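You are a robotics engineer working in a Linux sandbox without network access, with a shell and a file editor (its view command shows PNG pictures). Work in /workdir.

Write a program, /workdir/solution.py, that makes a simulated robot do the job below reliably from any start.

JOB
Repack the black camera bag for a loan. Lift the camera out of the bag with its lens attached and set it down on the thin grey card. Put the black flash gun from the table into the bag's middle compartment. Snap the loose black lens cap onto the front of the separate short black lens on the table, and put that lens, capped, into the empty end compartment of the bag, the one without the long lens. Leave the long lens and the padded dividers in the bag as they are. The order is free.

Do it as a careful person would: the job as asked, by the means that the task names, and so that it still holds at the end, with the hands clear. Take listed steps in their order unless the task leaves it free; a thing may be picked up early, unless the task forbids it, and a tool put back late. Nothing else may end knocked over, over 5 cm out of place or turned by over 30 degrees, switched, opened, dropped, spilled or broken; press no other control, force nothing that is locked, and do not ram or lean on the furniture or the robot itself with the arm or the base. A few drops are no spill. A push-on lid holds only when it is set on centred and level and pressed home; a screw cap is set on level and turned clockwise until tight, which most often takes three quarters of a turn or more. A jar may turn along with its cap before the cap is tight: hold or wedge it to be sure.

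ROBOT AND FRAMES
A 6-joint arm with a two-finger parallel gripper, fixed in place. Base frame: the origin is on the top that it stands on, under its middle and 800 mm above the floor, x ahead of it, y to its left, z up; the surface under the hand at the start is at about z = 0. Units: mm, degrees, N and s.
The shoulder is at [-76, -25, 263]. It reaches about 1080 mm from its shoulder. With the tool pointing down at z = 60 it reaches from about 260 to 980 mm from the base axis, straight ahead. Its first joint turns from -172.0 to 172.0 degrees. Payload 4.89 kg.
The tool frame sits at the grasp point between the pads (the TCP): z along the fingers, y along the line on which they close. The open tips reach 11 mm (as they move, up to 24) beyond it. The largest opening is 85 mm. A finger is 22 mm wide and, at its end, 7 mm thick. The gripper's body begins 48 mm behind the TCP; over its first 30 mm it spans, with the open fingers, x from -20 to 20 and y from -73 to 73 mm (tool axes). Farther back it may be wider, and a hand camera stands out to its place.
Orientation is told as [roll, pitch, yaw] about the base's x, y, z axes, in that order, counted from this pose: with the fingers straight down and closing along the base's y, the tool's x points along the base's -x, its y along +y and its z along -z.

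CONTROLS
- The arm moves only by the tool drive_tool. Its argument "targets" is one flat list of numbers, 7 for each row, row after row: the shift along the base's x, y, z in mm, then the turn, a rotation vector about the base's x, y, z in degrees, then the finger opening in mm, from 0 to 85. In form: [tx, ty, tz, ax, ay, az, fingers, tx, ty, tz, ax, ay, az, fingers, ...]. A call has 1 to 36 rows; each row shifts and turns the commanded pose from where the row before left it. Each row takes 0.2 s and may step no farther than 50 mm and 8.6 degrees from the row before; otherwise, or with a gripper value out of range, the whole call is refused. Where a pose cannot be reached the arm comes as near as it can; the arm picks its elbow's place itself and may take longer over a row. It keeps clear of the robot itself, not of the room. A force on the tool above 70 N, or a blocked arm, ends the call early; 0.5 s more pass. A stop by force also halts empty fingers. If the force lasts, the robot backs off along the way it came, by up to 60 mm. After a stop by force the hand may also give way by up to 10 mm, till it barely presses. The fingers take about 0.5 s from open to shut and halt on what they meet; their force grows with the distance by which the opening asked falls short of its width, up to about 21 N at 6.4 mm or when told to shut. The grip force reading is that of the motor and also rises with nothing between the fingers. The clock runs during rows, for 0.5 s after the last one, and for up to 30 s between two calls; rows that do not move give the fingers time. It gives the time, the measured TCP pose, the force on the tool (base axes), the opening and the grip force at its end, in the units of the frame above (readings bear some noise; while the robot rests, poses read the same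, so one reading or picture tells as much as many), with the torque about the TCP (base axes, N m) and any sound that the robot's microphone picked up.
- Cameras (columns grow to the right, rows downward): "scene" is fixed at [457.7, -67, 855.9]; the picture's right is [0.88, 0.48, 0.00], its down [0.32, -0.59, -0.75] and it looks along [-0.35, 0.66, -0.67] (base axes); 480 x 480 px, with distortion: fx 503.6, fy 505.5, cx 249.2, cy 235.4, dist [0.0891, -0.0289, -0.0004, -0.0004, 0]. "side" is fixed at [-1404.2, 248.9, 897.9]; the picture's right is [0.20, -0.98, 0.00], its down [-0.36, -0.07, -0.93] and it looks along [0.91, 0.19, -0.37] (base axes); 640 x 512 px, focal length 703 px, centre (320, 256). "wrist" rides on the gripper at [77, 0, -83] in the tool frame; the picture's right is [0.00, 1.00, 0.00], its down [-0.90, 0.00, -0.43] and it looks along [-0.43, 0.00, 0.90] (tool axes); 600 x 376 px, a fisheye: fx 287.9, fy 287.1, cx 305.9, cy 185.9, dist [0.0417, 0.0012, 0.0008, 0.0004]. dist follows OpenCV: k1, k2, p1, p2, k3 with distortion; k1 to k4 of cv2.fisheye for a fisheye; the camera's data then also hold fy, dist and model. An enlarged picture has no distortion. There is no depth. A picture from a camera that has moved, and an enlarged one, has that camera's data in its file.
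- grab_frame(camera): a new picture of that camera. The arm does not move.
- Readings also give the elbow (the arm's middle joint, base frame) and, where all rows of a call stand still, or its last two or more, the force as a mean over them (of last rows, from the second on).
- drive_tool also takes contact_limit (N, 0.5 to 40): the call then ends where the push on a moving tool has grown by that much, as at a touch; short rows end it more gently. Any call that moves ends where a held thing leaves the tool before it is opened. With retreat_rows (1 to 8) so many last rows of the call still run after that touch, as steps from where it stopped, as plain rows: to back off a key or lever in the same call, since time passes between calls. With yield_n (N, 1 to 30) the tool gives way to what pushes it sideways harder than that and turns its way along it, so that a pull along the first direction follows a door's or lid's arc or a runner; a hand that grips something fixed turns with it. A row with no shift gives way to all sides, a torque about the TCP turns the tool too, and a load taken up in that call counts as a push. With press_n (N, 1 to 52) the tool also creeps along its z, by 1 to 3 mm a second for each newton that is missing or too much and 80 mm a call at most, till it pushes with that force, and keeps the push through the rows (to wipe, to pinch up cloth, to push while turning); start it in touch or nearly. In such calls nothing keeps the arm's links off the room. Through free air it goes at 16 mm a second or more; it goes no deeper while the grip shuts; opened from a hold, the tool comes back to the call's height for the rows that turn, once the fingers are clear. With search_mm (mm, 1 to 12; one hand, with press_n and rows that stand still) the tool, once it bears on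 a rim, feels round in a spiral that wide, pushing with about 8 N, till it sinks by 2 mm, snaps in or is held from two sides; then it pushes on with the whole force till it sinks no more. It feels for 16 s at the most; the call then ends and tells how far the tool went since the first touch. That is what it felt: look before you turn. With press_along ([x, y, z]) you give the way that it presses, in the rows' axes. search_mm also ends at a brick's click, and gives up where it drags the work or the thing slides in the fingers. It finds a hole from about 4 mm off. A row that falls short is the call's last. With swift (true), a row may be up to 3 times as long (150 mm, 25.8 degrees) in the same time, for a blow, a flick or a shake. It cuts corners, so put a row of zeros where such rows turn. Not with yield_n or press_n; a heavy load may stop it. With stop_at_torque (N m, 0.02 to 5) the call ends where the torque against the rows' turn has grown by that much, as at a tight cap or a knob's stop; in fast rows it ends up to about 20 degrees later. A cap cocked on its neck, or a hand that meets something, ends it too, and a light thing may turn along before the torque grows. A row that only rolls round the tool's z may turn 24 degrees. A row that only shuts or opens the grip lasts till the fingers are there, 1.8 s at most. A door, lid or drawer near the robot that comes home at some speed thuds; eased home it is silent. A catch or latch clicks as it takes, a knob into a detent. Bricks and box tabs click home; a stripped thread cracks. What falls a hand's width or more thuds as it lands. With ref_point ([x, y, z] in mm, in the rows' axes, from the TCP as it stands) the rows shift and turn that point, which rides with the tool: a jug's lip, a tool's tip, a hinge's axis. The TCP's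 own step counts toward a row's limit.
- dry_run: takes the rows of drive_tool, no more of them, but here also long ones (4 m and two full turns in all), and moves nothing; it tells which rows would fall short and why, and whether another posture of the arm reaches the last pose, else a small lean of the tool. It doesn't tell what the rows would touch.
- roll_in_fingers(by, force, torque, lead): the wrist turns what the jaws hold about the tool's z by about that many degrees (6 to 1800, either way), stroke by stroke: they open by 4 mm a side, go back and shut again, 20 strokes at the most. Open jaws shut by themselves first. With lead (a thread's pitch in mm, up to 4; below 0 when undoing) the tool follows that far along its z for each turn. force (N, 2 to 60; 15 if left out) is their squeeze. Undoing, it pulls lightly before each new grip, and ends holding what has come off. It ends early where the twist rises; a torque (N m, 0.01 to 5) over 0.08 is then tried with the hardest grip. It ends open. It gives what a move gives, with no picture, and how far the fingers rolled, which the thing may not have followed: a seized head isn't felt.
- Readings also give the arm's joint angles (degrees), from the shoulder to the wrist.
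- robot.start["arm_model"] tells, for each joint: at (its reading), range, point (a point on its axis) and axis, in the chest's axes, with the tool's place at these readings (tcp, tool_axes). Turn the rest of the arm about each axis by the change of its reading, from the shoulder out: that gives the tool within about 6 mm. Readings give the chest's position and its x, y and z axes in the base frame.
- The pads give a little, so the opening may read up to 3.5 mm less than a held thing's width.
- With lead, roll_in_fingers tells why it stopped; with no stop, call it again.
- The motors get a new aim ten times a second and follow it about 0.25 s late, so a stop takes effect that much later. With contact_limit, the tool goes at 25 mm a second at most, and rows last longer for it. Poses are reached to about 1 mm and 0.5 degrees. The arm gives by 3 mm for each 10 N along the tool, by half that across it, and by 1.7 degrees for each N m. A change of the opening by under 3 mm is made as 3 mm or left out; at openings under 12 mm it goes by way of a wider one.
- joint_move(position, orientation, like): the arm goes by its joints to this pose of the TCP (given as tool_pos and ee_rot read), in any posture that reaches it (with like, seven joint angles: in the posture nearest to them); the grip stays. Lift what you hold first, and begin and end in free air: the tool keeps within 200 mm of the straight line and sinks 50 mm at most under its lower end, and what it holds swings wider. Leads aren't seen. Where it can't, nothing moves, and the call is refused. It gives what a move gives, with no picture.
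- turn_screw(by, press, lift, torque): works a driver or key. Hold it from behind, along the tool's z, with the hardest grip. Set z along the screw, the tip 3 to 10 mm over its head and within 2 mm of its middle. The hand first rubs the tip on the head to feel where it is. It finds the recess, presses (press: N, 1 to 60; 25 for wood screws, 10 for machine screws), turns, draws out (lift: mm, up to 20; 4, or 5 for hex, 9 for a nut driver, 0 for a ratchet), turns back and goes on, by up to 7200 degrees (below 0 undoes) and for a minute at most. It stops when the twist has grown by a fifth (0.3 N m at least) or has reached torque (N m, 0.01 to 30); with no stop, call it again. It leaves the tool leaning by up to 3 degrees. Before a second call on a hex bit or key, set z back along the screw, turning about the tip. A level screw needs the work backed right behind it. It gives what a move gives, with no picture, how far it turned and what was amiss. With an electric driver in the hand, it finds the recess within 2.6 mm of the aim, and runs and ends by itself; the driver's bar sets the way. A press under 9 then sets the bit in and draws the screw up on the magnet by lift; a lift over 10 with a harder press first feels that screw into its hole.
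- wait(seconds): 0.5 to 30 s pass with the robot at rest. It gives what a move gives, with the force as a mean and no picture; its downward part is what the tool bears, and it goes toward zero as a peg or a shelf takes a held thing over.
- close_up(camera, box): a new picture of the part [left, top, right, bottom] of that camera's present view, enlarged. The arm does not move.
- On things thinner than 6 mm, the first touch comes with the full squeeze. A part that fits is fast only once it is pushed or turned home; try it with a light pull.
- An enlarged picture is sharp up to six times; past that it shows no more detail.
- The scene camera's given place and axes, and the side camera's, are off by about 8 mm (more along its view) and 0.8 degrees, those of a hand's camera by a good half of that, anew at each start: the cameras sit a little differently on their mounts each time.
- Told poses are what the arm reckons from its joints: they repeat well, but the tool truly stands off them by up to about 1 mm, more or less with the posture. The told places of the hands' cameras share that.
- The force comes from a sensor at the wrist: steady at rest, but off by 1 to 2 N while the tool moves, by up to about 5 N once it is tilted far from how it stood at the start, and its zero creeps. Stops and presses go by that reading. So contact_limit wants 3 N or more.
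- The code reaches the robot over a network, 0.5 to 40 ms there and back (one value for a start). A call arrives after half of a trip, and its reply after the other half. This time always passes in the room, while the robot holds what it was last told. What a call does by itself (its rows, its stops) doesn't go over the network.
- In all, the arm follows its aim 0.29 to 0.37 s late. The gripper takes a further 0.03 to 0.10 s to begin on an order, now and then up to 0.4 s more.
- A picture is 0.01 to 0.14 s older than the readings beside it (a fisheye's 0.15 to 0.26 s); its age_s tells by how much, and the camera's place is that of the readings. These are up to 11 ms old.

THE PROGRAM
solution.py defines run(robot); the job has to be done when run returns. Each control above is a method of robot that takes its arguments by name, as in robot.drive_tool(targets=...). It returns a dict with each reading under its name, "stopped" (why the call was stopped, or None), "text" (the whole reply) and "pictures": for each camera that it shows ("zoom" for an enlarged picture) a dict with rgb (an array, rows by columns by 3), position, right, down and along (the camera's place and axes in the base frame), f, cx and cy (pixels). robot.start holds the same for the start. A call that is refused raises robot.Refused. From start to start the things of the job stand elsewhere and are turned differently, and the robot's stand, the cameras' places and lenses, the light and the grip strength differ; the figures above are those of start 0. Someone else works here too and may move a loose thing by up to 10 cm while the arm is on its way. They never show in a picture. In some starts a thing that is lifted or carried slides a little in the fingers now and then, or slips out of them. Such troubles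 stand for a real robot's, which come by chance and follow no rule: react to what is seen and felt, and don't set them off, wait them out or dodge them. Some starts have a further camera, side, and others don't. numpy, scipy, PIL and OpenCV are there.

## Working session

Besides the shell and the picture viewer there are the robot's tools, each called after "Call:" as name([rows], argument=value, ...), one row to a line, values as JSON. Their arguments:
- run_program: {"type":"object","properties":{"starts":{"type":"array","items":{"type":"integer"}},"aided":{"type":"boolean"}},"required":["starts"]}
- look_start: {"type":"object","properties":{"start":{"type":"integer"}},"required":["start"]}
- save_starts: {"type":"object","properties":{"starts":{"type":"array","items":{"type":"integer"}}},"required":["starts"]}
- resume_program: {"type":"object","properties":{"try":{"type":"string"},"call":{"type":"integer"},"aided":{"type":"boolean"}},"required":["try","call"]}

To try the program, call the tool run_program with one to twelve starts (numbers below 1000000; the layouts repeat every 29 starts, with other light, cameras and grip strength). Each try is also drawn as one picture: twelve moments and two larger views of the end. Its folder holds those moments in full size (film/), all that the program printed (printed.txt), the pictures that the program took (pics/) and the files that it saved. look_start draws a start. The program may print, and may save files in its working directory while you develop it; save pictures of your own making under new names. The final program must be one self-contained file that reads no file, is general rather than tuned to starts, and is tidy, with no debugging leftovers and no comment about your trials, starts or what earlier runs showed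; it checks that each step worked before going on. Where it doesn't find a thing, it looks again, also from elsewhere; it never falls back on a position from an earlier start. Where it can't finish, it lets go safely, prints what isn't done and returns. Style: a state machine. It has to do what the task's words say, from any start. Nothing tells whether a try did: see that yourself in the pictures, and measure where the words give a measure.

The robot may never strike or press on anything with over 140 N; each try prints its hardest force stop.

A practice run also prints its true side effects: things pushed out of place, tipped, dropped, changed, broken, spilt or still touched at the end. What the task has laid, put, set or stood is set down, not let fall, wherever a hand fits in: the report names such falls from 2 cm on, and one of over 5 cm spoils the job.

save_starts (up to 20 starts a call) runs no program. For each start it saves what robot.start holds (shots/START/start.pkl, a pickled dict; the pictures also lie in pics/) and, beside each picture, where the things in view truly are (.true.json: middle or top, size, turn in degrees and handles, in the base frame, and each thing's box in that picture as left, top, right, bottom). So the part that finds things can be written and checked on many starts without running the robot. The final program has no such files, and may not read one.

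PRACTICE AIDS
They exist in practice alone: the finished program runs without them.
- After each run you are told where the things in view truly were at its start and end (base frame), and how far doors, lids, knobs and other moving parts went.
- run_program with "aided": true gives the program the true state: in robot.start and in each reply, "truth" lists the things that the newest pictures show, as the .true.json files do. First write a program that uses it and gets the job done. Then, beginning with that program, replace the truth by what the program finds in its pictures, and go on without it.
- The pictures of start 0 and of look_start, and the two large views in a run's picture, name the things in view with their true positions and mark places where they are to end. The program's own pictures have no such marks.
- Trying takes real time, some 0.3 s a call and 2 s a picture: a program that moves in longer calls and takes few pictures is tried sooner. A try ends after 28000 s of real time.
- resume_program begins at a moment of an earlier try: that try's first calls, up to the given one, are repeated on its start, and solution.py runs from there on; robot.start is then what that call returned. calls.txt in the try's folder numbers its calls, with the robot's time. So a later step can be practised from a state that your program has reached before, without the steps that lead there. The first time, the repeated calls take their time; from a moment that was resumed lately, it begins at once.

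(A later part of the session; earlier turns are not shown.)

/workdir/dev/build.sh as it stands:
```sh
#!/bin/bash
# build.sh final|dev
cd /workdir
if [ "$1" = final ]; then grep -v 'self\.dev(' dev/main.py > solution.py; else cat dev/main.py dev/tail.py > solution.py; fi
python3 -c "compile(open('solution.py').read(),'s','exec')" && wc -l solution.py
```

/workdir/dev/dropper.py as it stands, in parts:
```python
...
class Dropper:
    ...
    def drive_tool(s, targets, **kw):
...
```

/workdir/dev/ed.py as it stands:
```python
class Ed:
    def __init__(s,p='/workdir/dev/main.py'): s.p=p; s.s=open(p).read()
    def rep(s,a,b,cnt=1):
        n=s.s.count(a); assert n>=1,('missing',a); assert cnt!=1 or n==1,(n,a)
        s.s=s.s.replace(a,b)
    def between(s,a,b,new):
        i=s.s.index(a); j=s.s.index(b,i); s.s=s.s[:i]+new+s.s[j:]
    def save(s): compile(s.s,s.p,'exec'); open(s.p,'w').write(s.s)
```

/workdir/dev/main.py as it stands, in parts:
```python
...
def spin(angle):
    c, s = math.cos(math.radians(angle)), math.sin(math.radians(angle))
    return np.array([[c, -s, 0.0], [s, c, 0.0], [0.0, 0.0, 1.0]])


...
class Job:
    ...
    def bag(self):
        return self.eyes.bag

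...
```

```bash
cd /workdir && cat > solution.py <<'E'
import numpy as np
def run(robot):
    r=robot.drive_tool(targets=[0,0,0,0,0,0,44]*2); p0=np.array(r['tool_pos'])
    for z in (140,160,185,210):
        d=np.array([p0[0],p0[1],z])-r['tool_pos']
        r=robot.drive_tool(targets=[d[0]/4,d[1]/4,0,0,0,0,44]*4+[0,0,d[2]/4,0,0,0,44]*4+[0,0,0,0,0,0,44]*2)
        r=robot.drive_tool(targets=[-2.5,0,0,0,0,0,44]*26+[0,0,0,0,0,0,44]*2, contact_limit=3); print(z, np.round(r['tool_pos']-p0), bool(r['stopped']))
    r=robot.drive_tool(targets=[8,0,0,0,0,0,44]*4+[0,0,20,0,0,0,44]*4)
E
```

```text
(no output)
```

Call:
resume_program(try="047_start3020", call=88)

```text
start 3020: the program ran to its end; ended at 223 s after 10 calls; force stops 0; side effects: none; picture: runs/050_start3020/film.png
truly, at the start (base frame, mm): reflex camera middle [267.0, 805.0, 74.0], turned -139.0 degrees; grey card middle [23.0, 704.0, 1.0], turned 112.0 degrees; flash gun middle [2.0, 917.0, 30.0], turned -56.0 degrees; fixed telephoto lens middle [191.0, 417.0, 42.0], turned -74.0 degrees; right bag compartment top [328.0, 667.0, 12.0], turned -90.0 degrees
truly, at the end (base frame, mm): reflex camera middle [-6.0, 694.0, 64.0], turned -149.0 degrees; grey card middle [23.0, 704.0, 1.0], turned 112.0 degrees; flash gun middle [352.0, 810.0, 70.0], turned 170.0 degrees; fixed telephoto lens middle [326.0, 692.0, 52.0], turned -71.0 degrees; tablet strap middle [422.0, 813.0, 195.0], its own corners [[389.0, 824.0, 127.0], [393.0, 779.0, 127.0], [450.0, 801.0, 258.0], [460.0, 842.0, 267.0]], 57% lying open; camera bag middle [335.0, 819.0, 137.0]; flash battery door middle [349.0, 812.0, 104.0], turned to -0.0 degrees (shut 0.0, open 120.0); zoom sleeve middle [267.0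, 915.0, 100.0], slid to -0.3 (shut 0.0, open -30.0); right padded divider middle [324.0, 758.0, 77.0], turned -90.0 degrees; left padded divider middle [320.0, 872.0, 76.0], turned -90.0 degrees; zip pull middle [350.0, 1008.0, 233.0], turned 81.0 degrees; flash lock wheel middle [389.0, 812.0, 90.0], turned to -0.0 degrees (shut 0.0, open 120.0); fifty-five millimetre lens cap middle [326.0, 692.0, 97.0], turned -86.0 degrees; right divider tab middle [238.0, 752.0, 75.0], turned to -0.0 degrees (shut -70.0, open 70.0); right divider front hook tape middle [226.0, 755.0, 75.0], turned to 0.0 degrees (shut -25.0, open 25.0); zip pull middle [341.0, 594.0, 230.0], turned -84.0 degrees
truly, parts that move: flash battery door turns from 0 (shut) to 120 (open) degrees: -0 at the start, -0 to -0 on the way, -0 at the end; flash head turns from 0 (shut) to 90 (open) degrees: -0 at the start, -0 to -0 on the way, -0 at the end; right divider tab turns from -70 (shut) to 70 (open) degrees: -0 at the start, -0 to -0 on the way, -0 at the end; right divider front hook tape turns from -25 (shut) to 25 (open) degrees: 0 at the start, 0 to 0 on the way, 0 at the end; left divider tab turns from -70 (shut) to 70 (open) degrees: -2.7 at the start, -2.7 to 1.5 on the way, 1.5 at the end; zoom sleeve slides from 0 (shut) to -30 (open) mm: -0.3 at the start, -0.3 to -0.3 on the way, -0.3 at the end; left divider front hook tape turns from -25 (shut) to 25 (open) degrees: 1.2 at the start, -1.4 to 1.2 on the way, -1.4 at the end; flash lock wheel turns from 0 (shut) to 120 (open) degrees: -0 at the start, -0 to -0 on the way, -0 at the end
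140 [-66.  -0.  21.] False
160 [-65.   0.  40.] False
185 [-65.  -0.  66.] False
210 [-65.  -0.  90.] False
```

```bash
cd /workdir && cp dev/good_045.py solution.py
```

```text
(no output)
```

```bash
cd /workdir && cat > /tmp/e.py <<'E'
import sys; sys.path.insert(0,'dev')
from ed import Ed
e=Ed()
e.rep("FLASH_WAY_IN = [(0, -22, 335, 4, 0), (4, -8, 260, 4, -8), (8, -2.5, 160, 4, -10)]","FLASH_WAY_IN = [(0, -22, 335, 4, 0), (4, -8, 260, 4, -8), (-14, -2.5, 160, 4, -10)]")
e.save()
E
cat > dev/tll.py <<'E'
from tg import *
for d in sys.argv[1:]:
    L=pickle.load(open(d+'/log.pkl','rb')); bag=L[-1]['bag']; out=[]
    for n in ('long zoom lens','zoom sleeve','left padded divider','right padded divider','flash gun'):
        seq=[]
        for l in L:
            t=l['truth'].get(n)
            if t:
                p=((np.array(t['centre'])-bag[:3])@spin(bag[3])).round().astype(int).tolist()
                if not seq or max(abs(a-b) for a,b in zip(p,seq[-1][1]))>1: seq.append((l['tag'].split()[-1],p))
        out.append(f"{n.split()[0]} "+' > '.join(f'{t}{p}' if i else str(p) for i,(t,p) in enumerate(seq)))
    print(d[5:],' | '.join(out))
E
PYTHONPATH=$PYTHONPATH:dev python3 dev/tll.py runs/035_start104[0-7]
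```

```text
035_start1040 long [-26, 113, 87] | zoom [-35, 107, 105] > set_camera[-36, 108, 103] | left [11, 66, 78] | right [14, -47, 78] | flash [-307, 113, 30] > find_flash[40, -2, 41]
035_start1041 long [-28, 114, 87] | zoom [-38, 109, 103] > find_flash[-40, 110, 101] | left [9, 66, 77] | right [12, -45, 78] | flash [-308, 115, 30] > find_flash[29, -1, 41]
035_start1042 long [-27, 113, 87] | zoom [-36, 109, 105] > set_camera[-37, 109, 103] > find_flash[-39, 110, 102] | left [10, 67, 78] | right [13, -45, 78] | flash [-307, 114, 30] > find_flash[39, -3, 41]
035_start1043 long [-27, 112, 87] | zoom [-37, 107, 105] > set_camera[-38, 107, 103] | left [9, 65, 78] | right [13, -48, 78] | flash [-309, 112, 30] > find_flash[39, -2, 41]
035_start1044 long [-26, 112, 88] | zoom [-36, 107, 105] | left [10, 66, 78] | right [14, -47, 78] | flash [-308, 114, 30] > find_flash[39, -3, 42]
035_start1045 long  | zoom [-38, 108, 103] > find_flash[-40, 109, 102] | left [8, 66, 77] | right [12, -46, 78] | flash [-309, 114, 30] > find_flash[37, 5, 41]
035_start1046 long [-28, 114, 85] | zoom [-36, 108, 103] > find_flash[-39, 109, 101] | left [11, 66, 77] | right [14, -47, 78] | flash [-307, 114, 30] > find_flash[40, 3, 41]
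035_start1047 long  | zoom [-37, 108, 103] | left [10, 66, 77] | right [14, -46, 78] | flash [-307, 114, 30] > find_flash[38, 3, 42]
```

```bash
cd /workdir && python3 /tmp/e.py && bash dev/build.sh final && diff dev/good_045.py solution.py
```

```text
1508 solution.py
195c195
< FLASH_WAY_IN = [(0, -22, 335, 4, 0), (4, -8, 260, 4, -8), (8, -2.5, 160, 4, -10)]
---
> FLASH_WAY_IN = [(0, -22, 335, 4, 0), (4, -8, 260, 4, -8), (-14, -2.5, 160, 4, -10)]
```

Call:
run_program(starts=[3030,3031,3032,3033,3034,3035,3036,3037,3038,3039,3040,3041])

```text
start 3030: the program ran to its end; ended at 197 s after 96 calls; force stops 0; side effects: none; picture: runs/051_start3030/film.png
truly, at the start (base frame, mm): reflex camera middle [855.0, -267.0, 74.0], turned 131.0 degrees; grey card middle [714.0, 59.0, 1.0], turned -62.0 degrees; flash gun middle [967.0, -2.0, 30.0], turned -146.0 degrees; fixed telephoto lens middle [477.0, -251.0, 42.0], turned -81.0 degrees; right bag compartment top [717.0, -328.0, 12.0], turned 180.0 degrees; zip pull middle [644.0, -341.0, 231.0], turned -174.0 degrees; zip pull middle [691.0, -416.0, 205.0], turned -160.0 degrees
truly, at the end (base frame, mm): reflex camera middle [699.0, 51.0, 64.0], turned -143.0 degrees; grey card middle [714.0, 59.0, 1.0], turned -61.0 degrees; flash gun middle [859.0, -331.0, 41.0], turned 27.0 degrees; fixed telephoto lens middle [741.0, -327.0, 53.0], turned -93.0 degrees; right bag compartment top [717.0, -328.0, 11.0], turned 180.0 degrees; tablet strap middle [863.0, -422.0, 196.0], its own corners [[874.0, -389.0, 127.0], [829.0, -393.0, 127.0], [851.0, -449.0, 259.0], [892.0, -460.0, 268.0]], 57% lying open; zip pull middle [644.0, -341.0, 230.0], turned -174.0 degrees; zip pull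 middle [691.0, -416.0, 205.0], turned -160.0 degrees; camera bag middle [869.0, -335.0, 138.0]; fifty-five millimetre lens cap middle [741.0, -327.0, 98.0], turned 168.0 degrees; right padded divider middle [808.0, -324.0, 77.0], turned 180.0 degrees; zip pull middle [1058.0, -350.0, 233.0], turned -9.0 degrees; flash battery door middle [860.0, -344.0, 72.0], turned to -0.0 degrees (shut 0.0, open 120.0); right divider tab middle [802.0, -238.0, 75.0], turned to 0.1 degrees (shut -70.0, open 70.0); right divider front hook tape middle [805.0, -226.0, 75.0], turned to -0.1 degrees (shut -25.0, open 25.0); focus ring middle [741.0, -327.0, 62.0], turned to 0.0 degrees (shut 0.0, open 150.0)
truly, parts that move: card door turns from 0 (shut) to 120 (open) degrees: -0 at the start, -0 to -0 on the way, -0 at the end; battery door turns from 0 (shut) to 110 (open) degrees: 0 at the start, 0 to 0 on the way, 0 at the end; camera power switch turns from 0 (shut) to 35 (open) degrees: 0 at the start, 0 to 0 on the way, 0 at the end; right divider tab turns from -70 (shut) to 70 (open) degrees: 0 at the start, -1.6 to 0.1 on the way, 0.1 at the end; mode dial turns from 0 (shut) to 180 (open) degrees: 0 at the start, 0 to 0 on the way, 0 at the end; focus ring turns from 0 (shut) to 150 (open) degrees: 0 at the start, 0 to 0 on the way, 0 at the end; fixed telephoto aperture ring turns from 0 (shut) to 45 (open) degrees: 0 at the start, 0 to 0 on the way, 0 at the end; flash lock wheel turns from 0 (shut) to 120 (open) degrees: 0 at the start, 0 to 0 on the way, 0 at the end
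The bag is repacked.

start 3031: the program ran to its end; ended at 184 s after 96 calls; force stops 0; side effects: none; picture: runs/051_start3031/film.png
truly, at the start (base frame, mm): reflex camera middle [267.0, 805.0, 74.0], turned -139.0 degrees; grey card middle [-6.0, 631.0, 1.0], turned -42.0 degrees; flash gun middle [2.0, 917.0, 30.0], turned -56.0 degrees; fixed telephoto lens middle [244.0, 423.0, 42.0], turned 113.0 degrees; zip pull middle [341.0, 593.0, 231.0], turned -84.0 degrees; zip pull middle [416.0, 641.0, 205.0], turned -70.0 degrees; focus ring middle [244.0, 423.0, 51.0], turned to 0.0 degrees (shut 0.0, open 150.0)
truly, at the end (base frame, mm): reflex camera middle [-19.0, 618.0, 64.0], turned -124.0 degrees; grey card middle [-6.0, 631.0, 1.0], turned -42.0 degrees; flash gun middle [349.0, 808.0, 41.0], turned 108.0 degrees; fixed telephoto lens middle [326.0, 692.0, 53.0], turned 101.0 degrees; tablet strap middle [422.0, 813.0, 196.0], its own corners [[389.0, 824.0, 127.0], [393.0, 779.0, 127.0], [450.0, 801.0, 259.0], [460.0, 842.0, 268.0]], 57% lying open; zip pull middle [341.0, 594.0, 230.0], turned -84.0 degrees; zip pull middle [416.0, 641.0, 205.0], turned -70.0 degrees; camera bag middle [335.0, 819.0, 138.0]; fifty-five millimetre lens cap middle [326.0, 692.0, 98.0], turned -102.0 degrees; right padded divider middle [324.0, 758.0, 77.0], turned -90.0 degrees; zip pull middle [350.0, 1008.0, 233.0], turned 81.0 degrees; flash battery door middle [362.0, 808.0, 72.0], turned to -0.0 degrees (shut 0.0, open 120.0); right divider tab middle [238.0, 752.0, 75.0], turned to -0.0 degrees (shut -70.0, open 70.0); focus ring middle [326.0, 692.0, 62.0], turned to 0.0 degrees (shut 0.0, open 150.0); right divider front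 hook tape middle [226.0, 755.0, 75.0], turned to 0.0 degrees (shut -25.0, open 25.0); left padded divider middle [320.0, 871.0, 77.0], turned -90.0 degrees
truly, parts that move: focus ring turns from 0 (shut) to 150 (open) degrees: 0 at the start, 0 to 0 on the way, 0 at the end; card door turns from 0 (shut) to 120 (open) degrees: -0 at the start, -0 to -0 on the way, -0 at the end; battery door turns from 0 (shut) to 110 (open) degrees: 0 at the start, 0 to 0 on the way, 0 at the end; right divider tab turns from -70 (shut) to 70 (open) degrees: 0 at the start, -0.4 to 0 on the way, -0 at the end; zoom ring turns from 0 (shut) to 70 (open) degrees: 0 at the start, 0 to 0.2 on the way, 0.2 at the end; mode dial turns from 0 (shut) to 180 (open) degrees: 0 at the start, 0 to 0 on the way, 0 at the end; fixed telephoto aperture ring turns from 0 (shut) to 45 (open) degrees: 0 at the start, 0 to 0 on the way, 0 at the end; battery door latch slides from 0 (shut) to 4 (open) mm: 0 at the start, 0 to 0 on the way, 0 at the end
The bag is repacked.

start 3032: the program ran to its end; ended at 188 s after 94 calls; force stops 0; side effects: none; picture: runs/051_start3032/film.png
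truly, at the start (base frame, mm): reflex camera middle [267.0, 855.0, 74.0], turned -139.0 degrees; grey card middle [71.0, 724.0, 1.0], turned 48.0 degrees; flash gun middle [2.0, 967.0, 30.0], turned -56.0 degrees; fixed telephoto lens middle [262.0, 474.0, 42.0], turned 118.0 degrees; right bag compartment top [328.0, 717.0, 12.0], turned -90.0 degrees
truly, at the end (base frame, mm): reflex camera middle [86.0, 709.0, 64.0], turned -35.0 degrees; grey card middle [71.0, 724.0, 1.0], turned 48.0 degrees; flash gun middle [340.0, 857.0, 41.0], turned 110.0 degrees; fixed telephoto lens middle [325.0, 740.0, 53.0], turned 101.0 degrees; right bag compartment top [328.0, 717.0, 11.0], turned -90.0 degrees; tablet strap middle [422.0, 863.0, 196.0], its own corners [[389.0, 874.0, 127.0], [393.0, 829.0, 127.0], [450.0, 851.0, 259.0], [460.0, 892.0, 268.0]], 57% lying open; zip pull middle [341.0, 644.0, 230.0], turned -84.0 degrees; zip pull middle [416.0, 691.0, 205.0], turned -70.0 degrees; camera bag middle [335.0, 869.0, 138.0]; fifty-five millimetre lens cap middle [325.0, 740.0, 98.0], turned -107.0 degrees; right padded divider middle [324.0, 808.0, 77.0], turned -90.0 degrees; zip pull middle [350.0, 1058.0, 233.0], turned 81.0 degrees; flash battery door middle [353.0, 858.0, 72.0], turned to -0.0 degrees (shut 0.0, open 120.0); right divider tab middle [238.0, 802.0, 75.0], turned to -0.0 degrees (shut -70.0, open 70.0); right divider front hook tape middle [226.0, 805.0, 75.0], turned to 0.0 degrees (shut -25.0, open 25.0); focus ring middle [325.0, 740.0, 62.0], turned to 0.1 degrees (shut 0.0, open 150.0)
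truly, parts that move: card door turns from 0 (shut) to 120 (open) degrees: -0 at the start, -0 to -0 on the way, -0 at the end; battery door turns from 0 (shut) to 110 (open) degrees: 0 at the start, 0 to 0 on the way, 0 at the end; mode dial turns from 0 (shut) to 180 (open) degrees: 0 at the start, 0 to 0 on the way, 0 at the end; right divider tab turns from -70 (shut) to 70 (open) degrees: 0 at the start, -0.9 to 0 on the way, -0 at the end; focus ring turns from 0 (shut) to 150 (open) degrees: 0 at the start, 0 to 0.1 on the way, 0.1 at the end; fixed telephoto aperture ring turns from 0 (shut) to 45 (open) degrees: 0 at the start, 0 to 0 on the way, 0 at the end; zoom ring turns from 0 (shut) to 70 (open) degrees: 0 at the start, 0 to 0.1 on the way, 0 at the end; battery door latch slides from 0 (shut) to 4 (open) mm: 0 at the start, 0 to 0 on the way, 0 at the end
The bag is repacked.

start 3033: the program ran to its end; ended at 186 s after 94 calls; force stops 0; side effects: none; picture: runs/051_start3033/film.png
truly, at the start (base frame, mm): reflex camera middle [793.0, 416.0, 74.0], turned 176.0 degrees; grey card middle [450.0, 552.0, 1.0], turned 44.0 degrees; flash gun middle [685.0, 682.0, 30.0], turned -101.0 degrees; fixed telephoto lens middle [474.0, 163.0, 42.0], turned 154.0 degrees; zip pull middle [696.0, 214.0, 231.0], turned -129.0 degrees; zip pull middle [783.0, 194.0, 205.0], turned -115.0 degrees; zip pull middle [624.0, 324.0, 60.0], turned 146.0 degrees; zip pull middle [637.0, 226.0, 49.0], turned -136.0 degrees; focus ring middle [474.0, 163.0, 51.0], turned to 0.0 degrees (shut 0.0, open 150.0); battery door middle [765.0, 386.0, 115.0], turned to 0.0 degrees (shut 0.0, open 110.0); card door middle [771.0, 427.0, 136.0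], turned to -0.0 degrees (shut 0.0, open 120.0); right divider tab middle [736.0, 399.0, 76.0], turned to 0.0 degrees (shut -70.0, open 70.0); tablet strap middle [908.0, 312.0, 196.0], its own corners [[894.0, 343.0, 128.0], [864.0, 309.0, 128.0], [919.0, 284.0, 259.0], [956.0, 306.0, 268.0]], 55% lying open; camera bag middle [851.0, 378.0, 138.0]; right padded divider middle [801.0, 343.0, 78.0], turned -135.0 degrees; fixed telephoto aperture ring middle [474.0, 163.0, 13.0], turned to 0.0 degrees (shut 0.0, open 45.0)
truly, at the end (base frame, mm): reflex camera middle [435.0, 560.0, 64.0], turned 156.0 degrees; grey card middle [450.0, 552.0, 1.0], turned 44.0 degrees; flash gun middle [854.0, 360.0, 41.0], turned 62.0 degrees; fixed telephoto lens middle [754.0, 294.0, 53.0], turned 158.0 degrees; tablet strap middle [908.0, 312.0, 196.0], its own corners [[894.0, 343.0, 127.0], [864.0, 309.0, 127.0], [919.0, 284.0, 259.0], [956.0, 306.0, 268.0]], 57% lying open; zip pull middle [696.0, 214.0, 230.0], turned -129.0 degrees; zip pull middle [783.0, 194.0, 205.0], turned -115.0 degrees; camera bag middle [851.0, 377.0, 138.0]; fifty-five millimetre lens cap middle [754.0, 294.0, 98.0], turned -131.0 degrees; right padded divider middle [801.0, 343.0, 77.0], turned -135.0 degrees; zip pull middle [996.0, 501.0, 233.0], turned 36.0 degrees; flash battery door middle [863.0, 351.0, 72.0], turned to -0.0 degrees (shut 0.0, open 120.0); right divider tab middle [736.0, 399.0, 75.0], turned to 0.0 degrees (shut -70.0, open 70.0); focus ring middle [754.0, 294.0, 62.0], turned to 0.3 degrees (shut 0.0, open 150.0); right divider front hook tape middle [729.0, 410.0, 75.0], turned to -0.0 degrees (shut -25.0, open 25.0); left padded divider middle [877.0, 425.0, 77.0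], turned -135.0 degrees
truly, parts that move: focus ring turns from 0 (shut) to 150 (open) degrees: 0 at the start, 0 to 0.3 on the way, 0.3 at the end; battery door turns from 0 (shut) to 110 (open) degrees: 0 at the start, 0 to 0 on the way, 0 at the end; card door turns from 0 (shut) to 120 (open) degrees: -0 at the start, -0 to -0 on the way, -0 at the end; right divider tab turns from -70 (shut) to 70 (open) degrees: 0 at the start, -1 to 0 on the way, 0 at the end; fixed telephoto aperture ring turns from 0 (shut) to 45 (open) degrees: 0 at the start, 0 to 0 on the way, 0 at the end; mode dial turns from 0 (shut) to 180 (open) degrees: 0 at the start, 0 to 0 on the way, 0 at the end; zoom ring turns from 0 (shut) to 70 (open) degrees: 0 at the start, 0 to 0.1 on the way, 0.1 at the end; zoom sleeve slides from 0 (shut) to -30 (open) mm: -0 at the start, -0.3 to -0 on the way, -0.3 at the end
The bag is repacked.

start 3034: the program ran to its end; ended at 299 s after 148 calls; force stops 0; side effects: none; picture: runs/051_start3034/film.png
truly, at the start (base frame, mm): reflex camera middle [793.0, 416.0, 74.0], turned 176.0 degrees; grey card middle [392.0, 474.0, 1.0], turned 41.0 degrees; flash gun middle [685.0, 682.0, 30.0], turned -101.0 degrees; fixed telephoto lens middle [507.0, 144.0, 42.0], turned -1.0 degrees; zip pull middle [696.0, 214.0, 231.0], turned -129.0 degrees
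truly, at the end (base frame, mm): reflex camera middle [372.0, 490.0, 64.0], turned 154.0 degrees; grey card middle [392.0, 474.0, 1.0], turned 41.0 degrees; flash gun middle [845.0, 368.0, 41.0], turned 65.0 degrees; fixed telephoto lens middle [755.0, 292.0, 53.0], turned -14.0 degrees; tablet strap middle [908.0, 312.0, 196.0], its own corners [[893.0, 343.0, 127.0], [864.0, 309.0, 127.0], [919.0, 284.0, 259.0], [956.0, 306.0, 268.0]], 55% lying open; zip pull middle [696.0, 214.0, 230.0], turned -129.0 degrees; zip pull middle [783.0, 194.0, 205.0], turned -115.0 degrees; camera bag middle [851.0, 378.0, 138.0]; fifty-five millimetre lens cap middle [755.0, 292.0, 98.0], turned -144.0 degrees; right padded divider middle [801.0, 343.0, 77.0], turned -135.0 degrees; zip pull middle [996.0, 501.0, 233.0], turned 36.0 degrees; flash battery door middle [854.0, 359.0, 72.0], turned to -0.0 degrees (shut 0.0, open 120.0); right divider tab middle [736.0, 399.0, 75.0], turned to 0.1 degrees (shut -70.0, open 70.0); right divider front hook tape middle [729.0, 410.0, 75.0], turned to -0.1 degrees (shut -25.0, open 25.0); focus ring middle [755.0, 292.0, 62.0], turned to 0.0 degrees (shut 0.0, open 150.0); left padded divider middle [877.0, 425.0, 77.0], turned -135.0 degrees
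truly, parts that move: card door turns from 0 (shut) to 120 (open) degrees: -0 at the start, -0 to -0 on the way, -0 at the end; battery door turns from 0 (shut) to 110 (open) degrees: 0 at the start, 0 to 0 on the way, 0 at the end; right divider tab turns from -70 (shut) to 70 (open) degrees: 0 at the start, -1.6 to 0.1 on the way, 0.1 at the end; zoom ring turns from 0 (shut) to 70 (open) degrees: 0 at the start, 0 to 0.8 on the way, 0.7 at the end; mode dial turns from 0 (shut) to 180 (open) degrees: 0 at the start, 0 to 0 on the way, 0 at the end; focus ring turns from 0 (shut) to 150 (open) degrees: 0 at the start, 0 to 0 on the way, 0 at the end; fixed telephoto aperture ring turns from 0 (shut) to 45 (open) degrees: 0 at the start, 0 to 0 on the way, 0 at the end; zoom sleeve slides from 0 (shut) to -30 (open) mm: -0 at the start, -0.4 to -0 on the way, -0.4 at the end
Setback in SEAT_CAP: the lens cap slipped out of the fingers
Setback in LIFT_CAMERA: the camera slipped out of the fingers
Setback in LIFT_CAMERA: the camera slipped out of the fingers
The bag is repacked.

start 3035: the program ran to its end; ended at 542 s after 278 calls; force stops 0; side effects: none; picture: runs/051_start3035/film.png
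truly, at the start (base frame, mm): reflex camera middle [267.0, 805.0, 74.0], turned -139.0 degrees; grey card middle [83.0, 755.0, 1.0], turned -100.0 degrees; flash gun middle [2.0, 917.0, 30.0], turned -56.0 degrees; fixed telephoto lens middle [231.0, 419.0, 42.0], turned 88.0 degrees
truly, at the end (base frame, mm): reflex camera middle [84.0, 738.0, 64.0], turned -76.0 degrees; grey card middle [83.0, 755.0, 1.0], turned -100.0 degrees; flash gun middle [323.0, 806.0, 41.0], turned 114.0 degrees; fixed telephoto lens middle [325.0, 691.0, 53.0], turned -125.0 degrees; tablet strap middle [422.0, 813.0, 196.0], its own corners [[389.0, 824.0, 127.0], [393.0, 779.0, 127.0], [450.0, 801.0, 259.0], [460.0, 842.0, 268.0]], 57% lying open; zip pull middle [341.0, 594.0, 230.0], turned -84.0 degrees; zip pull middle [416.0, 641.0, 205.0], turned -70.0 degrees; camera bag middle [335.0, 819.0, 138.0]; fifty-five millimetre lens cap middle [325.0, 691.0, 98.0], turned 58.0 degrees; right padded divider middle [324.0, 758.0, 77.0], turned -90.0 degrees; zip pull middle [350.0, 1008.0, 233.0], turned 81.0 degrees; flash battery door middle [336.0, 806.0, 72.0], turned to -0.0 degrees (shut 0.0, open 120.0); right divider tab middle [238.0, 752.0, 75.0], turned to -0.0 degrees (shut -70.0, open 70.0); right divider front hook tape middle [226.0, 755.0, 75.0], turned to 0.0 degrees (shut -25.0, open 25.0); focus ring middle [325.0, 691.0, 62.0], turned to 0.8 degrees (shut 0.0, open 150.0); left padded divider middle [320.0, 871.0, 77.0], turned -90.0 degrees
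truly, parts that move: card door turns from 0 (shut) to 120 (open) degrees: -0 at the start, -0 to -0 on the way, -0 at the end; battery door turns from 0 (shut) to 110 (open) degrees: 0 at the start, 0 to 0 on the way, 0 at the end; camera power switch turns from 0 (shut) to 35 (open) degrees: 0 at the start, 0 to 0 on the way, 0 at the end; right divider tab turns from -70 (shut) to 70 (open) degrees: 0 at the start, -0.6 to 0 on the way, -0 at the end; zoom ring turns from 0 (shut) to 70 (open) degrees: 0 at the start, 0 to 0.1 on the way, 0.1 at the end; mode dial turns from 0 (shut) to 180 (open) degrees: 0 at the start, 0 to 0 on the way, 0 at the end; focus ring turns from 0 (shut) to 150 (open) degrees: 0 at the start, 0 to 2.9 on the way, 0.8 at the end; fixed telephoto aperture ring turns from 0 (shut) to 45 (open) degrees: 0 at the start, 0 to 0.1 on the way, 0 at the end
Setback in STOW_LENS: the short lens slipped out of the fingers
Setback in STOW_LENS: the short lens slipped out of the fingers
Setback in STAND_LENS: the short lens slipped out of the fingers
Setback in STAND_LENS: the short lens slipped out of the fingers
Setback in STAND_LENS: the short lens slipped out of the fingers
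Setback in STOW_FLASH: the flash gun slipped out of the fingers
The bag is repacked.

start 3036: the program ran to its end; ended at 199 s after 98 calls; force stops 0; side effects: none; picture: runs/051_start3036/film.png
truly, at the start (base frame, mm): reflex camera middle [793.0, 416.0, 74.0], turned 176.0 degrees; grey card middle [485.0, 597.0, 1.0], turned -37.0 degrees; flash gun middle [685.0, 682.0, 30.0], turned -101.0 degrees; fixed telephoto lens middle [480.0, 120.0, 42.0], turned 25.0 degrees; zip pull middle [696.0, 214.0, 231.0], turned -129.0 degrees; focus ring middle [480.0, 120.0, 51.0], turned to 0.0 degrees (shut 0.0, open 150.0)
truly, at the end (base frame, mm): reflex camera middle [474.0, 582.0, 64.0], turned -118.0 degrees; grey card middle [485.0, 597.0, 1.0], turned -37.0 degrees; flash gun middle [833.0, 375.0, 41.0], turned 72.0 degrees; fixed telephoto lens middle [753.0, 294.0, 53.0], turned 29.0 degrees; tablet strap middle [908.0, 312.0, 196.0], its own corners [[893.0, 343.0, 127.0], [864.0, 309.0, 127.0], [919.0, 284.0, 259.0], [956.0, 306.0, 268.0]], 57% lying open; zip pull middle [696.0, 214.0, 230.0], turned -129.0 degrees; zip pull middle [783.0, 194.0, 205.0], turned -115.0 degrees; camera bag middle [851.0, 378.0, 138.0]; fifty-five millimetre lens cap middle [753.0, 294.0, 98.0], turned -131.0 degrees; right padded divider middle [801.0, 343.0, 77.0], turned -135.0 degrees; zip pull middle [996.0, 501.0, 233.0], turned 36.0 degrees; flash battery door middle [842.0, 367.0, 72.0], turned to -0.0 degrees (shut 0.0, open 120.0); right divider tab middle [736.0, 399.0, 75.0], turned to -0.0 degrees (shut -70.0, open 70.0); focus ring middle [753.0, 294.0, 62.0], turned to 0.0 degrees (shut 0.0, open 150.0); right divider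 front hook tape middle [729.0, 410.0, 75.0], turned to 0.0 degrees (shut -25.0, open 25.0); left padded divider middle [877.0, 425.0, 77.0], turned -135.0 degrees
truly, parts that move: focus ring turns from 0 (shut) to 150 (open) degrees: 0 at the start, 0 to 0 on the way, 0 at the end; card door turns from 0 (shut) to 120 (open) degrees: -0 at the start, -0 to -0 on the way, -0 at the end; battery door turns from 0 (shut) to 110 (open) degrees: 0 at the start, 0 to 0 on the way, 0 at the end; right divider tab turns from -70 (shut) to 70 (open) degrees: 0 at the start, -0.7 to 0 on the way, -0 at the end; zoom ring turns from 0 (shut) to 70 (open) degrees: 0 at the start, 0 to 0.1 on the way, 0.1 at the end; mode dial turns from 0 (shut) to 180 (open) degrees: 0 at the start, 0 to 0 on the way, 0 at the end; fixed telephoto aperture ring turns from 0 (shut) to 45 (open) degrees: 0 at the start, 0 to 0 on the way, 0 at the end; zoom sleeve slides from 0 (shut) to -30 (open) mm: -0 at the start, -0.3 to -0 on the way, -0.3 at the end
The bag is repacked.

start 3037: the program ran to its end; ended at 212 s after 109 calls; force stops 0; side effects: none; picture: runs/051_start3037/film.png
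truly, at the start (base frame, mm): reflex camera middle [758.0, 380.0, 74.0], turned 176.0 degrees; grey card middle [385.0, 452.0, 1.0], turned -123.0 degrees; flash gun middle [649.0, 647.0, 30.0], turned -101.0 degrees; fixed telephoto lens middle [404.0, 123.0, 42.0], turned 9.0 degrees; zip pull middle [661.0, 179.0, 231.0], turned -129.0 degrees; fifty-five millimetre lens cap middle [332.0, 233.0, 2.0], turned -135.0 degrees; focus ring middle [404.0, 123.0, 51.0], turned to 0.0 degrees (shut 0.0, open 150.0)
truly, at the end (base frame, mm): reflex camera middle [372.0, 462.0, 64.0], turned 154.0 degrees; grey card middle [385.0, 452.0, 1.0], turned -123.0 degrees; flash gun middle [818.0, 324.0, 41.0], turned 67.0 degrees; fixed telephoto lens middle [720.0, 258.0, 53.0], turned 13.0 degrees; tablet strap middle [873.0, 276.0, 196.0], its own corners [[858.0, 308.0, 127.0], [829.0, 273.0, 127.0], [884.0, 249.0, 259.0], [921.0, 270.0, 268.0]], 57% lying open; zip pull middle [661.0, 179.0, 230.0], turned -129.0 degrees; zip pull middle [747.0, 159.0, 205.0], turned -115.0 degrees; camera bag middle [816.0, 342.0, 138.0]; fifty-five millimetre lens cap middle [720.0, 258.0, 98.0], turned -136.0 degrees; right padded divider middle [765.0, 307.0, 77.0], turned -135.0 degrees; zip pull middle [960.0, 465.0, 233.0], turned 36.0 degrees; flash battery door middle [827.0, 315.0, 72.0], turned to -0.0 degrees (shut 0.0, open 120.0); right divider tab middle [700.0, 364.0, 75.0], turned to 0.0 degrees (shut -70.0, open 70.0); focus ring middle [720.0, 258.0, 62.0], turned to 0.2 degrees (shut 0.0, open 150.0); right divider front hook tape middle [694.0, 374.0, 75.0], turned to -0.0 degrees (shut -25.0, open 25.0); left padded divider middle [842.0, 390.0, 77.0], turned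 -135.0 degrees
truly, parts that move: focus ring turns from 0 (shut) to 150 (open) degrees: 0 at the start, 0 to 0.2 on the way, 0.2 at the end; card door turns from 0 (shut) to 120 (open) degrees: -0 at the start, -0 to -0 on the way, -0 at the end; battery door turns from 0 (shut) to 110 (open) degrees: 0 at the start, 0 to 0 on the way, 0 at the end; right divider tab turns from -70 (shut) to 70 (open) degrees: 0 at the start, -1.2 to 0 on the way, 0 at the end; zoom ring turns from 0 (shut) to 70 (open) degrees: 0 at the start, 0 to 0.3 on the way, 0.3 at the end; mode dial turns from 0 (shut) to 180 (open) degrees: 0 at the start, 0 to 0 on the way, 0 at the end; fixed telephoto aperture ring turns from 0 (shut) to 45 (open) degrees: 0 at the start, 0 to 0 on the way, 0 at the end; flash lock wheel turns from 0 (shut) to 120 (open) degrees: 0 at the start, 0 to 0 on the way, -0 at the end
Setback in SEAT_CAP: the lens cap slipped out of the fingers
The bag is repacked.

start 3038: the program ran to its end; ended at 193 s after 95 calls; force stops 0; side effects: none; picture: runs/051_start3038/film.png
truly, at the start (base frame, mm): reflex camera middle [793.0, 416.0, 74.0], turned 176.0 degrees; grey card middle [361.0, 482.0, 1.0], turned -57.0 degrees; flash gun middle [685.0, 682.0, 30.0], turned -101.0 degrees; fixed telephoto lens middle [465.0, 129.0, 42.0], turned -79.0 degrees; right bag compartment top [739.0, 275.0, 12.0], turned -135.0 degrees; zip pull middle [696.0, 214.0, 231.0], turned -129.0 degrees
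truly, at the end (base frame, mm): reflex camera middle [346.0, 472.0, 64.0], turned -138.0 degrees; grey card middle [361.0, 482.0, 1.0], turned -57.0 degrees; flash gun middle [853.0, 359.0, 41.0], turned 67.0 degrees; fixed telephoto lens middle [755.0, 294.0, 53.0], turned -75.0 degrees; tablet strap middle [908.0, 312.0, 196.0], its own corners [[893.0, 343.0, 127.0], [864.0, 309.0, 127.0], [919.0, 284.0, 259.0], [956.0, 306.0, 268.0]], 55% lying open; zip pull middle [696.0, 214.0, 230.0], turned -129.0 degrees; zip pull middle [783.0, 194.0, 205.0], turned -115.0 degrees; camera bag middle [851.0, 378.0, 138.0]; fifty-five millimetre lens cap middle [755.0, 294.0, 98.0], turned -131.0 degrees; right padded divider middle [801.0, 343.0, 77.0], turned -135.0 degrees; zip pull middle [996.0, 501.0, 233.0], turned 36.0 degrees; flash battery door middle [863.0, 350.0, 72.0], turned to -0.0 degrees (shut 0.0, open 120.0); right divider tab middle [736.0, 399.0, 75.0], turned to 0.0 degrees (shut -70.0, open 70.0); right divider front hook tape middle [729.0, 410.0, 75.0], turned to -0.0 degrees (shut -25.0, open 25.0); focus ring middle [755.0, 294.0, 62.0], turned to 0.6 degrees (shut 0.0, open 150.0); left padded divider middle [877.0, 425.0, 77.0], turned -135.0 degrees
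truly, parts that move: card door turns from 0 (shut) to 120 (open) degrees: -0 at the start, -0 to -0 on the way, -0 at the end; battery door turns from 0 (shut) to 110 (open) degrees: 0 at the start, 0 to 0 on the way, 0 at the end; mode dial turns from 0 (shut) to 180 (open) degrees: 0 at the start, 0 to 0 on the way, 0 at the end; right divider tab turns from -70 (shut) to 70 (open) degrees: 0 at the start, -1.5 to 0 on the way, 0 at the end; focus ring turns from 0 (shut) to 150 (open) degrees: 0 at the start, 0 to 0.6 on the way, 0.6 at the end; fixed telephoto aperture ring turns from 0 (shut) to 45 (open) degrees: 0 at the start, 0 to 0 on the way, 0 at the end; zoom ring turns from 0 (shut) to 70 (open) degrees: 0 at the start, 0 to 0.1 on the way, 0.1 at the end; battery door latch slides from 0 (shut) to 4 (open) mm: 0 at the start, 0 to 0 on the way, 0 at the end
The bag is repacked.

start 3039: the program ran to its end; ended at 209 s after 109 calls; force stops 0; side effects: none; picture: runs/051_start3039/film.png
truly, at the start (base frame, mm): reflex camera middle [267.0, 805.0, 74.0], turned -139.0 degrees; grey card middle [29.0, 636.0, 1.0], turned -92.0 degrees; flash gun middle [2.0, 917.0, 30.0], turned -56.0 degrees; fixed telephoto lens middle [265.0, 416.0, 42.0], turned 45.0 degrees; zip pull middle [341.0, 593.0, 231.0], turned -84.0 degrees; zip pull middle [416.0, 641.0, 205.0], turned -70.0 degrees; zip pull middle [212.0, 620.0, 60.0], turned -169.0 degrees; focus ring middle [265.0, 416.0, 51.0], turned to 0.0 degrees (shut 0.0, open 150.0); zip pull middle [290.0, 560.0, 49.0], turned -91.0 degrees
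truly, at the end (base frame, mm): reflex camera middle [11.0, 634.0, 64.0], turned -159.0 degrees; grey card middle [29.0, 636.0, 1.0], turned -92.0 degrees; flash gun middle [335.0, 808.0, 41.0], turned 115.0 degrees; fixed telephoto lens middle [326.0, 692.0, 53.0], turned 29.0 degrees; tablet strap middle [422.0, 813.0, 196.0], its own corners [[389.0, 824.0, 128.0], [393.0, 779.0, 128.0], [449.0, 801.0, 259.0], [460.0, 842.0, 268.0]], 55% lying open; zip pull middle [341.0, 594.0, 231.0], turned -84.0 degrees; zip pull middle [416.0, 641.0, 205.0], turned -70.0 degrees; camera bag middle [335.0, 819.0, 138.0]; fifty-five millimetre lens cap middle [326.0, 692.0, 98.0], turned -97.0 degrees; right padded divider middle [324.0, 758.0, 77.0], turned -90.0 degrees; zip pull middle [350.0, 1008.0, 234.0], turned 81.0 degrees; flash battery door middle [348.0, 808.0, 73.0], turned to -0.0 degrees (shut 0.0, open 120.0); right divider tab middle [238.0, 752.0, 75.0], turned to -0.1 degrees (shut -70.0, open 70.0); focus ring middle [326.0, 692.0, 62.0], turned to 0.6 degrees (shut 0.0, open 150.0); right divider front hook tape middle [226.0, 755.0, 75.0], turned to 0.1 degrees (shut -25.0, open 25.0); left padded divider middle [320.0, 871.0, 77.0], turned -90.0 degrees
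truly, parts that move: focus ring turns from 0 (shut) to 150 (open) degrees: 0 at the start, 0 to 0.6 on the way, 0.6 at the end; card door turns from 0 (shut) to 120 (open) degrees: -0 at the start, -0 to -0 on the way, -0 at the end; battery door turns from 0 (shut) to 110 (open) degrees: 0 at the start, 0 to 0 on the way, 0 at the end; right divider tab turns from -70 (shut) to 70 (open) degrees: 0 at the start, -2.5 to 0 on the way, -0.1 at the end; zoom ring turns from 0 (shut) to 70 (open) degrees: 0 at the start, 0 to 6.2 on the way, 6.2 at the end; mode dial turns from 0 (shut) to 180 (open) degrees: 0 at the start, 0 to 0 on the way, 0 at the end; fixed telephoto aperture ring turns from 0 (shut) to 45 (open) degrees: 0 at the start, 0 to 0 on the way, 0 at the end; battery door latch slides from 0 (shut) to 4 (open) mm: 0 at the start, 0 to 0 on the way, 0 at the end
Setback in SEAT_CAP: the lens cap slipped out of the fingers
The bag is repacked.

start 3040: the program ran to its end; ended at 183 s after 96 calls; force stops 0; side effects: none; picture: runs/051_start3040/film.png
truly, at the start (base frame, mm): reflex camera middle [758.0, 380.0, 74.0], turned 176.0 degrees; grey card middle [479.0, 590.0, 1.0], turned 134.0 degrees; flash gun middle [649.0, 647.0, 30.0], turned -101.0 degrees; fixed telephoto lens middle [441.0, 112.0, 42.0], turned -174.0 degrees
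truly, at the end (base frame, mm): reflex camera middle [469.0, 576.0, 64.0], turned -128.0 degrees; grey card middle [479.0, 590.0, 1.0], turned 134.0 degrees; flash gun middle [817.0, 324.0, 41.0], turned 68.0 degrees; fixed telephoto lens middle [718.0, 258.0, 53.0], turned -172.0 degrees; tablet strap middle [873.0, 276.0, 196.0], its own corners [[858.0, 308.0, 127.0], [829.0, 273.0, 127.0], [884.0, 249.0, 259.0], [921.0, 270.0, 268.0]], 55% lying open; zip pull middle [661.0, 179.0, 230.0], turned -129.0 degrees; zip pull middle [747.0, 159.0, 205.0], turned -115.0 degrees; camera bag middle [816.0, 342.0, 138.0]; fifty-five millimetre lens cap middle [718.0, 258.0, 98.0], turned -132.0 degrees; right padded divider middle [765.0, 307.0, 77.0], turned -135.0 degrees; zip pull middle [960.0, 465.0, 233.0], turned 36.0 degrees; flash battery door middle [827.0, 315.0, 72.0], turned to -0.0 degrees (shut 0.0, open 120.0); right divider tab middle [701.0, 364.0, 75.0], turned to 0.2 degrees (shut -70.0, open 70.0); focus ring middle [718.0, 258.0, 62.0], turned to 0.0 degrees (shut 0.0, open 150.0); right divider front hook tape middle [694.0, 374.0, 75.0], turned to -0.2 degrees (shut -25.0, open 25.0); left padded divider middle [842.0, 390.0, 77.0], turned -135.0 degrees
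truly, parts that move: card door turns from 0 (shut) to 120 (open) degrees: -0 at the start, -0 to -0 on the way, -0 at the end; battery door turns from 0 (shut) to 110 (open) degrees: 0 at the start, 0 to 0 on the way, 0 at the end; mode dial turns from 0 (shut) to 180 (open) degrees: 0 at the start, 0 to 0 on the way, 0 at the end; right divider tab turns from -70 (shut) to 70 (open) degrees: 0 at the start, -2.1 to 0.2 on the way, 0.2 at the end; zoom ring turns from 0 (shut) to 70 (open) degrees: 0 at the start, 0 to 0.3 on the way, 0.3 at the end; focus ring turns from 0 (shut) to 150 (open) degrees: 0 at the start, 0 to 0 on the way, 0 at the end; fixed telephoto aperture ring turns from 0 (shut) to 45 (open) degrees: 0 at the start, 0 to 0 on the way, 0 at the end; battery door latch slides from 0 (shut) to 4 (open) mm: 0 at the start, 0 to 0 on the way, 0 at the end
The bag is repacked.

start 3041: the program ran to its end; ended at 261 s after 133 calls; force stops 0; side effects: none; picture: runs/051_start3041/film.png
truly, at the start (base frame, mm): reflex camera middle [758.0, 380.0, 74.0], turned 176.0 degrees; grey card middle [312.0, 423.0, 1.0], turned -135.0 degrees; flash gun middle [649.0, 647.0, 30.0], turned -101.0 degrees; fixed telephoto lens middle [424.0, 138.0, 42.0], turned 13.0 degrees; zip pull middle [661.0, 179.0, 231.0], turned -129.0 degrees; zip pull middle [747.0, 159.0, 205.0], turned -115.0 degrees
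truly, at the end (base frame, mm): reflex camera middle [297.0, 433.0, 64.0], turned 157.0 degrees; grey card middle [312.0, 423.0, 1.0], turned -135.0 degrees; flash gun middle [797.0, 341.0, 41.0], turned 73.0 degrees; fixed telephoto lens middle [717.0, 259.0, 53.0], turned 17.0 degrees; tablet strap middle [873.0, 276.0, 196.0], its own corners [[858.0, 308.0, 127.0], [829.0, 273.0, 127.0], [884.0, 249.0, 259.0], [921.0, 270.0, 268.0]], 57% lying open; zip pull middle [661.0, 179.0, 230.0], turned -129.0 degrees; zip pull middle [747.0, 159.0, 205.0], turned -115.0 degrees; camera bag middle [816.0, 342.0, 138.0]; fifty-five millimetre lens cap middle [717.0, 259.0, 97.0], turned -131.0 degrees; right padded divider middle [765.0, 307.0, 77.0], turned -135.0 degrees; zip pull middle [960.0, 465.0, 233.0], turned 36.0 degrees; flash battery door middle [806.0, 332.0, 72.0], turned to -0.0 degrees (shut 0.0, open 120.0); right divider tab middle [700.0, 364.0, 75.0], turned to -0.1 degrees (shut -70.0, open 70.0); right divider front hook tape middle [694.0, 374.0, 75.0], turned to 0.1 degrees (shut -25.0, open 25.0); focus ring middle [717.0, 259.0, 62.0], turned to 0.3 degrees (shut 0.0, open 150.0); left padded divider middle [842.0, 390.0, 77.0], turned -135.0 degrees
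truly, parts that move: card door turns from 0 (shut) to 120 (open) degrees: -0 at the start, -0 to -0 on the way, -0 at the end; battery door turns from 0 (shut) to 110 (open) degrees: 0 at the start, 0 to 0 on the way, 0 at the end; right divider tab turns from -70 (shut) to 70 (open) degrees: 0 at the start, -0.7 to 0.2 on the way, -0.1 at the end; zoom ring turns from 0 (shut) to 70 (open) degrees: 0 at the start, 0 to 0.3 on the way, 0.3 at the end; mode dial turns from 0 (shut) to 180 (open) degrees: 0 at the start, 0 to 0 on the way, 0 at the end; focus ring turns from 0 (shut) to 150 (open) degrees: 0 at the start, 0 to 0.3 on the way, 0.3 at the end; fixed telephoto aperture ring turns from 0 (shut) to 45 (open) degrees: 0 at the start, 0 to 0 on the way, 0 at the end; flash lock wheel turns from 0 (shut) to 120 (open) degrees: 0 at the start, 0 to 0 on the way, 0 at the end
Setback in LIFT_CAMERA: the camera slipped out of the fingers
Setback in STOW_FLASH: the flash gun slipped out of the fingers
Setback in STOW_FLASH: the flash gun slipped out of the fingers
The bag is repacked.
```

```bash
cd /workdir && cp solution.py dev/good_051.py && bash dev/build.sh dev
```

```text
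1544 solution.py
```

Call:
run_program(starts=[3035], aided=true)

```text
start 3035: the program ran to its end; ended at 200 s after 96 calls; force stops 0; side effects: none; picture: runs/052_start3035/film.png
truly, at the start (base frame, mm): reflex camera middle [267.0, 805.0, 74.0], turned -139.0 degrees; grey card middle [83.0, 755.0, 1.0], turned -100.0 degrees; flash gun middle [2.0, 917.0, 30.0], turned -56.0 degrees; fixed telephoto lens middle [231.0, 419.0, 42.0], turned 88.0 degrees
truly, at the end (base frame, mm): reflex camera middle [84.0, 738.0, 64.0], turned -76.0 degrees; grey card middle [83.0, 755.0, 1.0], turned -100.0 degrees; flash gun middle [349.0, 808.0, 41.0], turned 113.0 degrees; fixed telephoto lens middle [325.0, 693.0, 53.0], turned 99.0 degrees; tablet strap middle [422.0, 813.0, 196.0], its own corners [[389.0, 824.0, 127.0], [393.0, 779.0, 127.0], [449.0, 801.0, 259.0], [460.0, 842.0, 268.0]], 55% lying open; zip pull middle [341.0, 593.0, 230.0], turned -84.0 degrees; zip pull middle [416.0, 641.0, 205.0], turned -70.0 degrees; camera bag middle [335.0, 819.0, 138.0]; fifty-five millimetre lens cap middle [325.0, 693.0, 98.0], turned -79.0 degrees; right padded divider middle [324.0, 758.0, 77.0], turned -90.0 degrees; zip pull middle [350.0, 1008.0, 233.0], turned 81.0 degrees; flash battery door middle [362.0, 808.0, 72.0], turned to -0.0 degrees (shut 0.0, open 120.0); right divider tab middle [238.0, 752.0, 75.0], turned to 0.1 degrees (shut -70.0, open 70.0); focus ring middle [325.0, 693.0, 62.0], turned to 0.2 degrees (shut 0.0, open 150.0); right divider front hook tape middle [226.0, 755.0, 75.0], turned to -0.1 degrees (shut -25.0, open 25.0); left padded divider middle [320.0, 871.0, 77.0], turned -90.0 degrees
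truly, parts that move: card door turns from 0 (shut) to 120 (open) degrees: -0 at the start, -0 to -0 on the way, -0 at the end; battery door turns from 0 (shut) to 110 (open) degrees: 0 at the start, 0 to 0 on the way, 0 at the end; camera power switch turns from 0 (shut) to 35 (open) degrees: 0 at the start, 0 to 0 on the way, 0 at the end; right divider tab turns from -70 (shut) to 70 (open) degrees: 0 at the start, -1.8 to 0.1 on the way, 0.1 at the end; zoom ring turns from 0 (shut) to 70 (open) degrees: 0 at the start, 0 to 0.2 on the way, 0.2 at the end; mode dial turns from 0 (shut) to 180 (open) degrees: 0 at the start, 0 to 0 on the way, 0 at the end; focus ring turns from 0 (shut) to 150 (open) degrees: 0 at the start, 0 to 0.2 on the way, 0.2 at the end; fixed telephoto aperture ring turns from 0 (shut) to 45 (open) degrees: 0 at the start, 0 to 0 on the way, 0 at the end
in hand [-1.0, 0.1, 21.2] [0.94]; overhang 0 [0.82]; lens down [0.7, 1.5, -29.8]; dot [-13.7, 13.4, 133.0, -3.4] bag [309.5, 805.0, 0.0, 0.3]; down [-0.0, 0.8, 0.3]; camera [82.4, 754.6, 0.0, 5.5] [82.6, 754.4, 0.0, -9.5]; flash down [-0.1, 1.2, -45.9]; The bag is repacked.
heard  snap
```

```bash
cd /workdir && cp dev/good_051.py solution.py; d=$(ls -d runs/*_start3035 | tail -1); echo $d; grep -n "w=0\.\|left the\|heard" $d/trace.txt | grep -v "_cap" | sed -E "s/'mean force: \[[^]]*\]',? ?//" | cut -c1-230
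```

```text
runs/052_start3035
```

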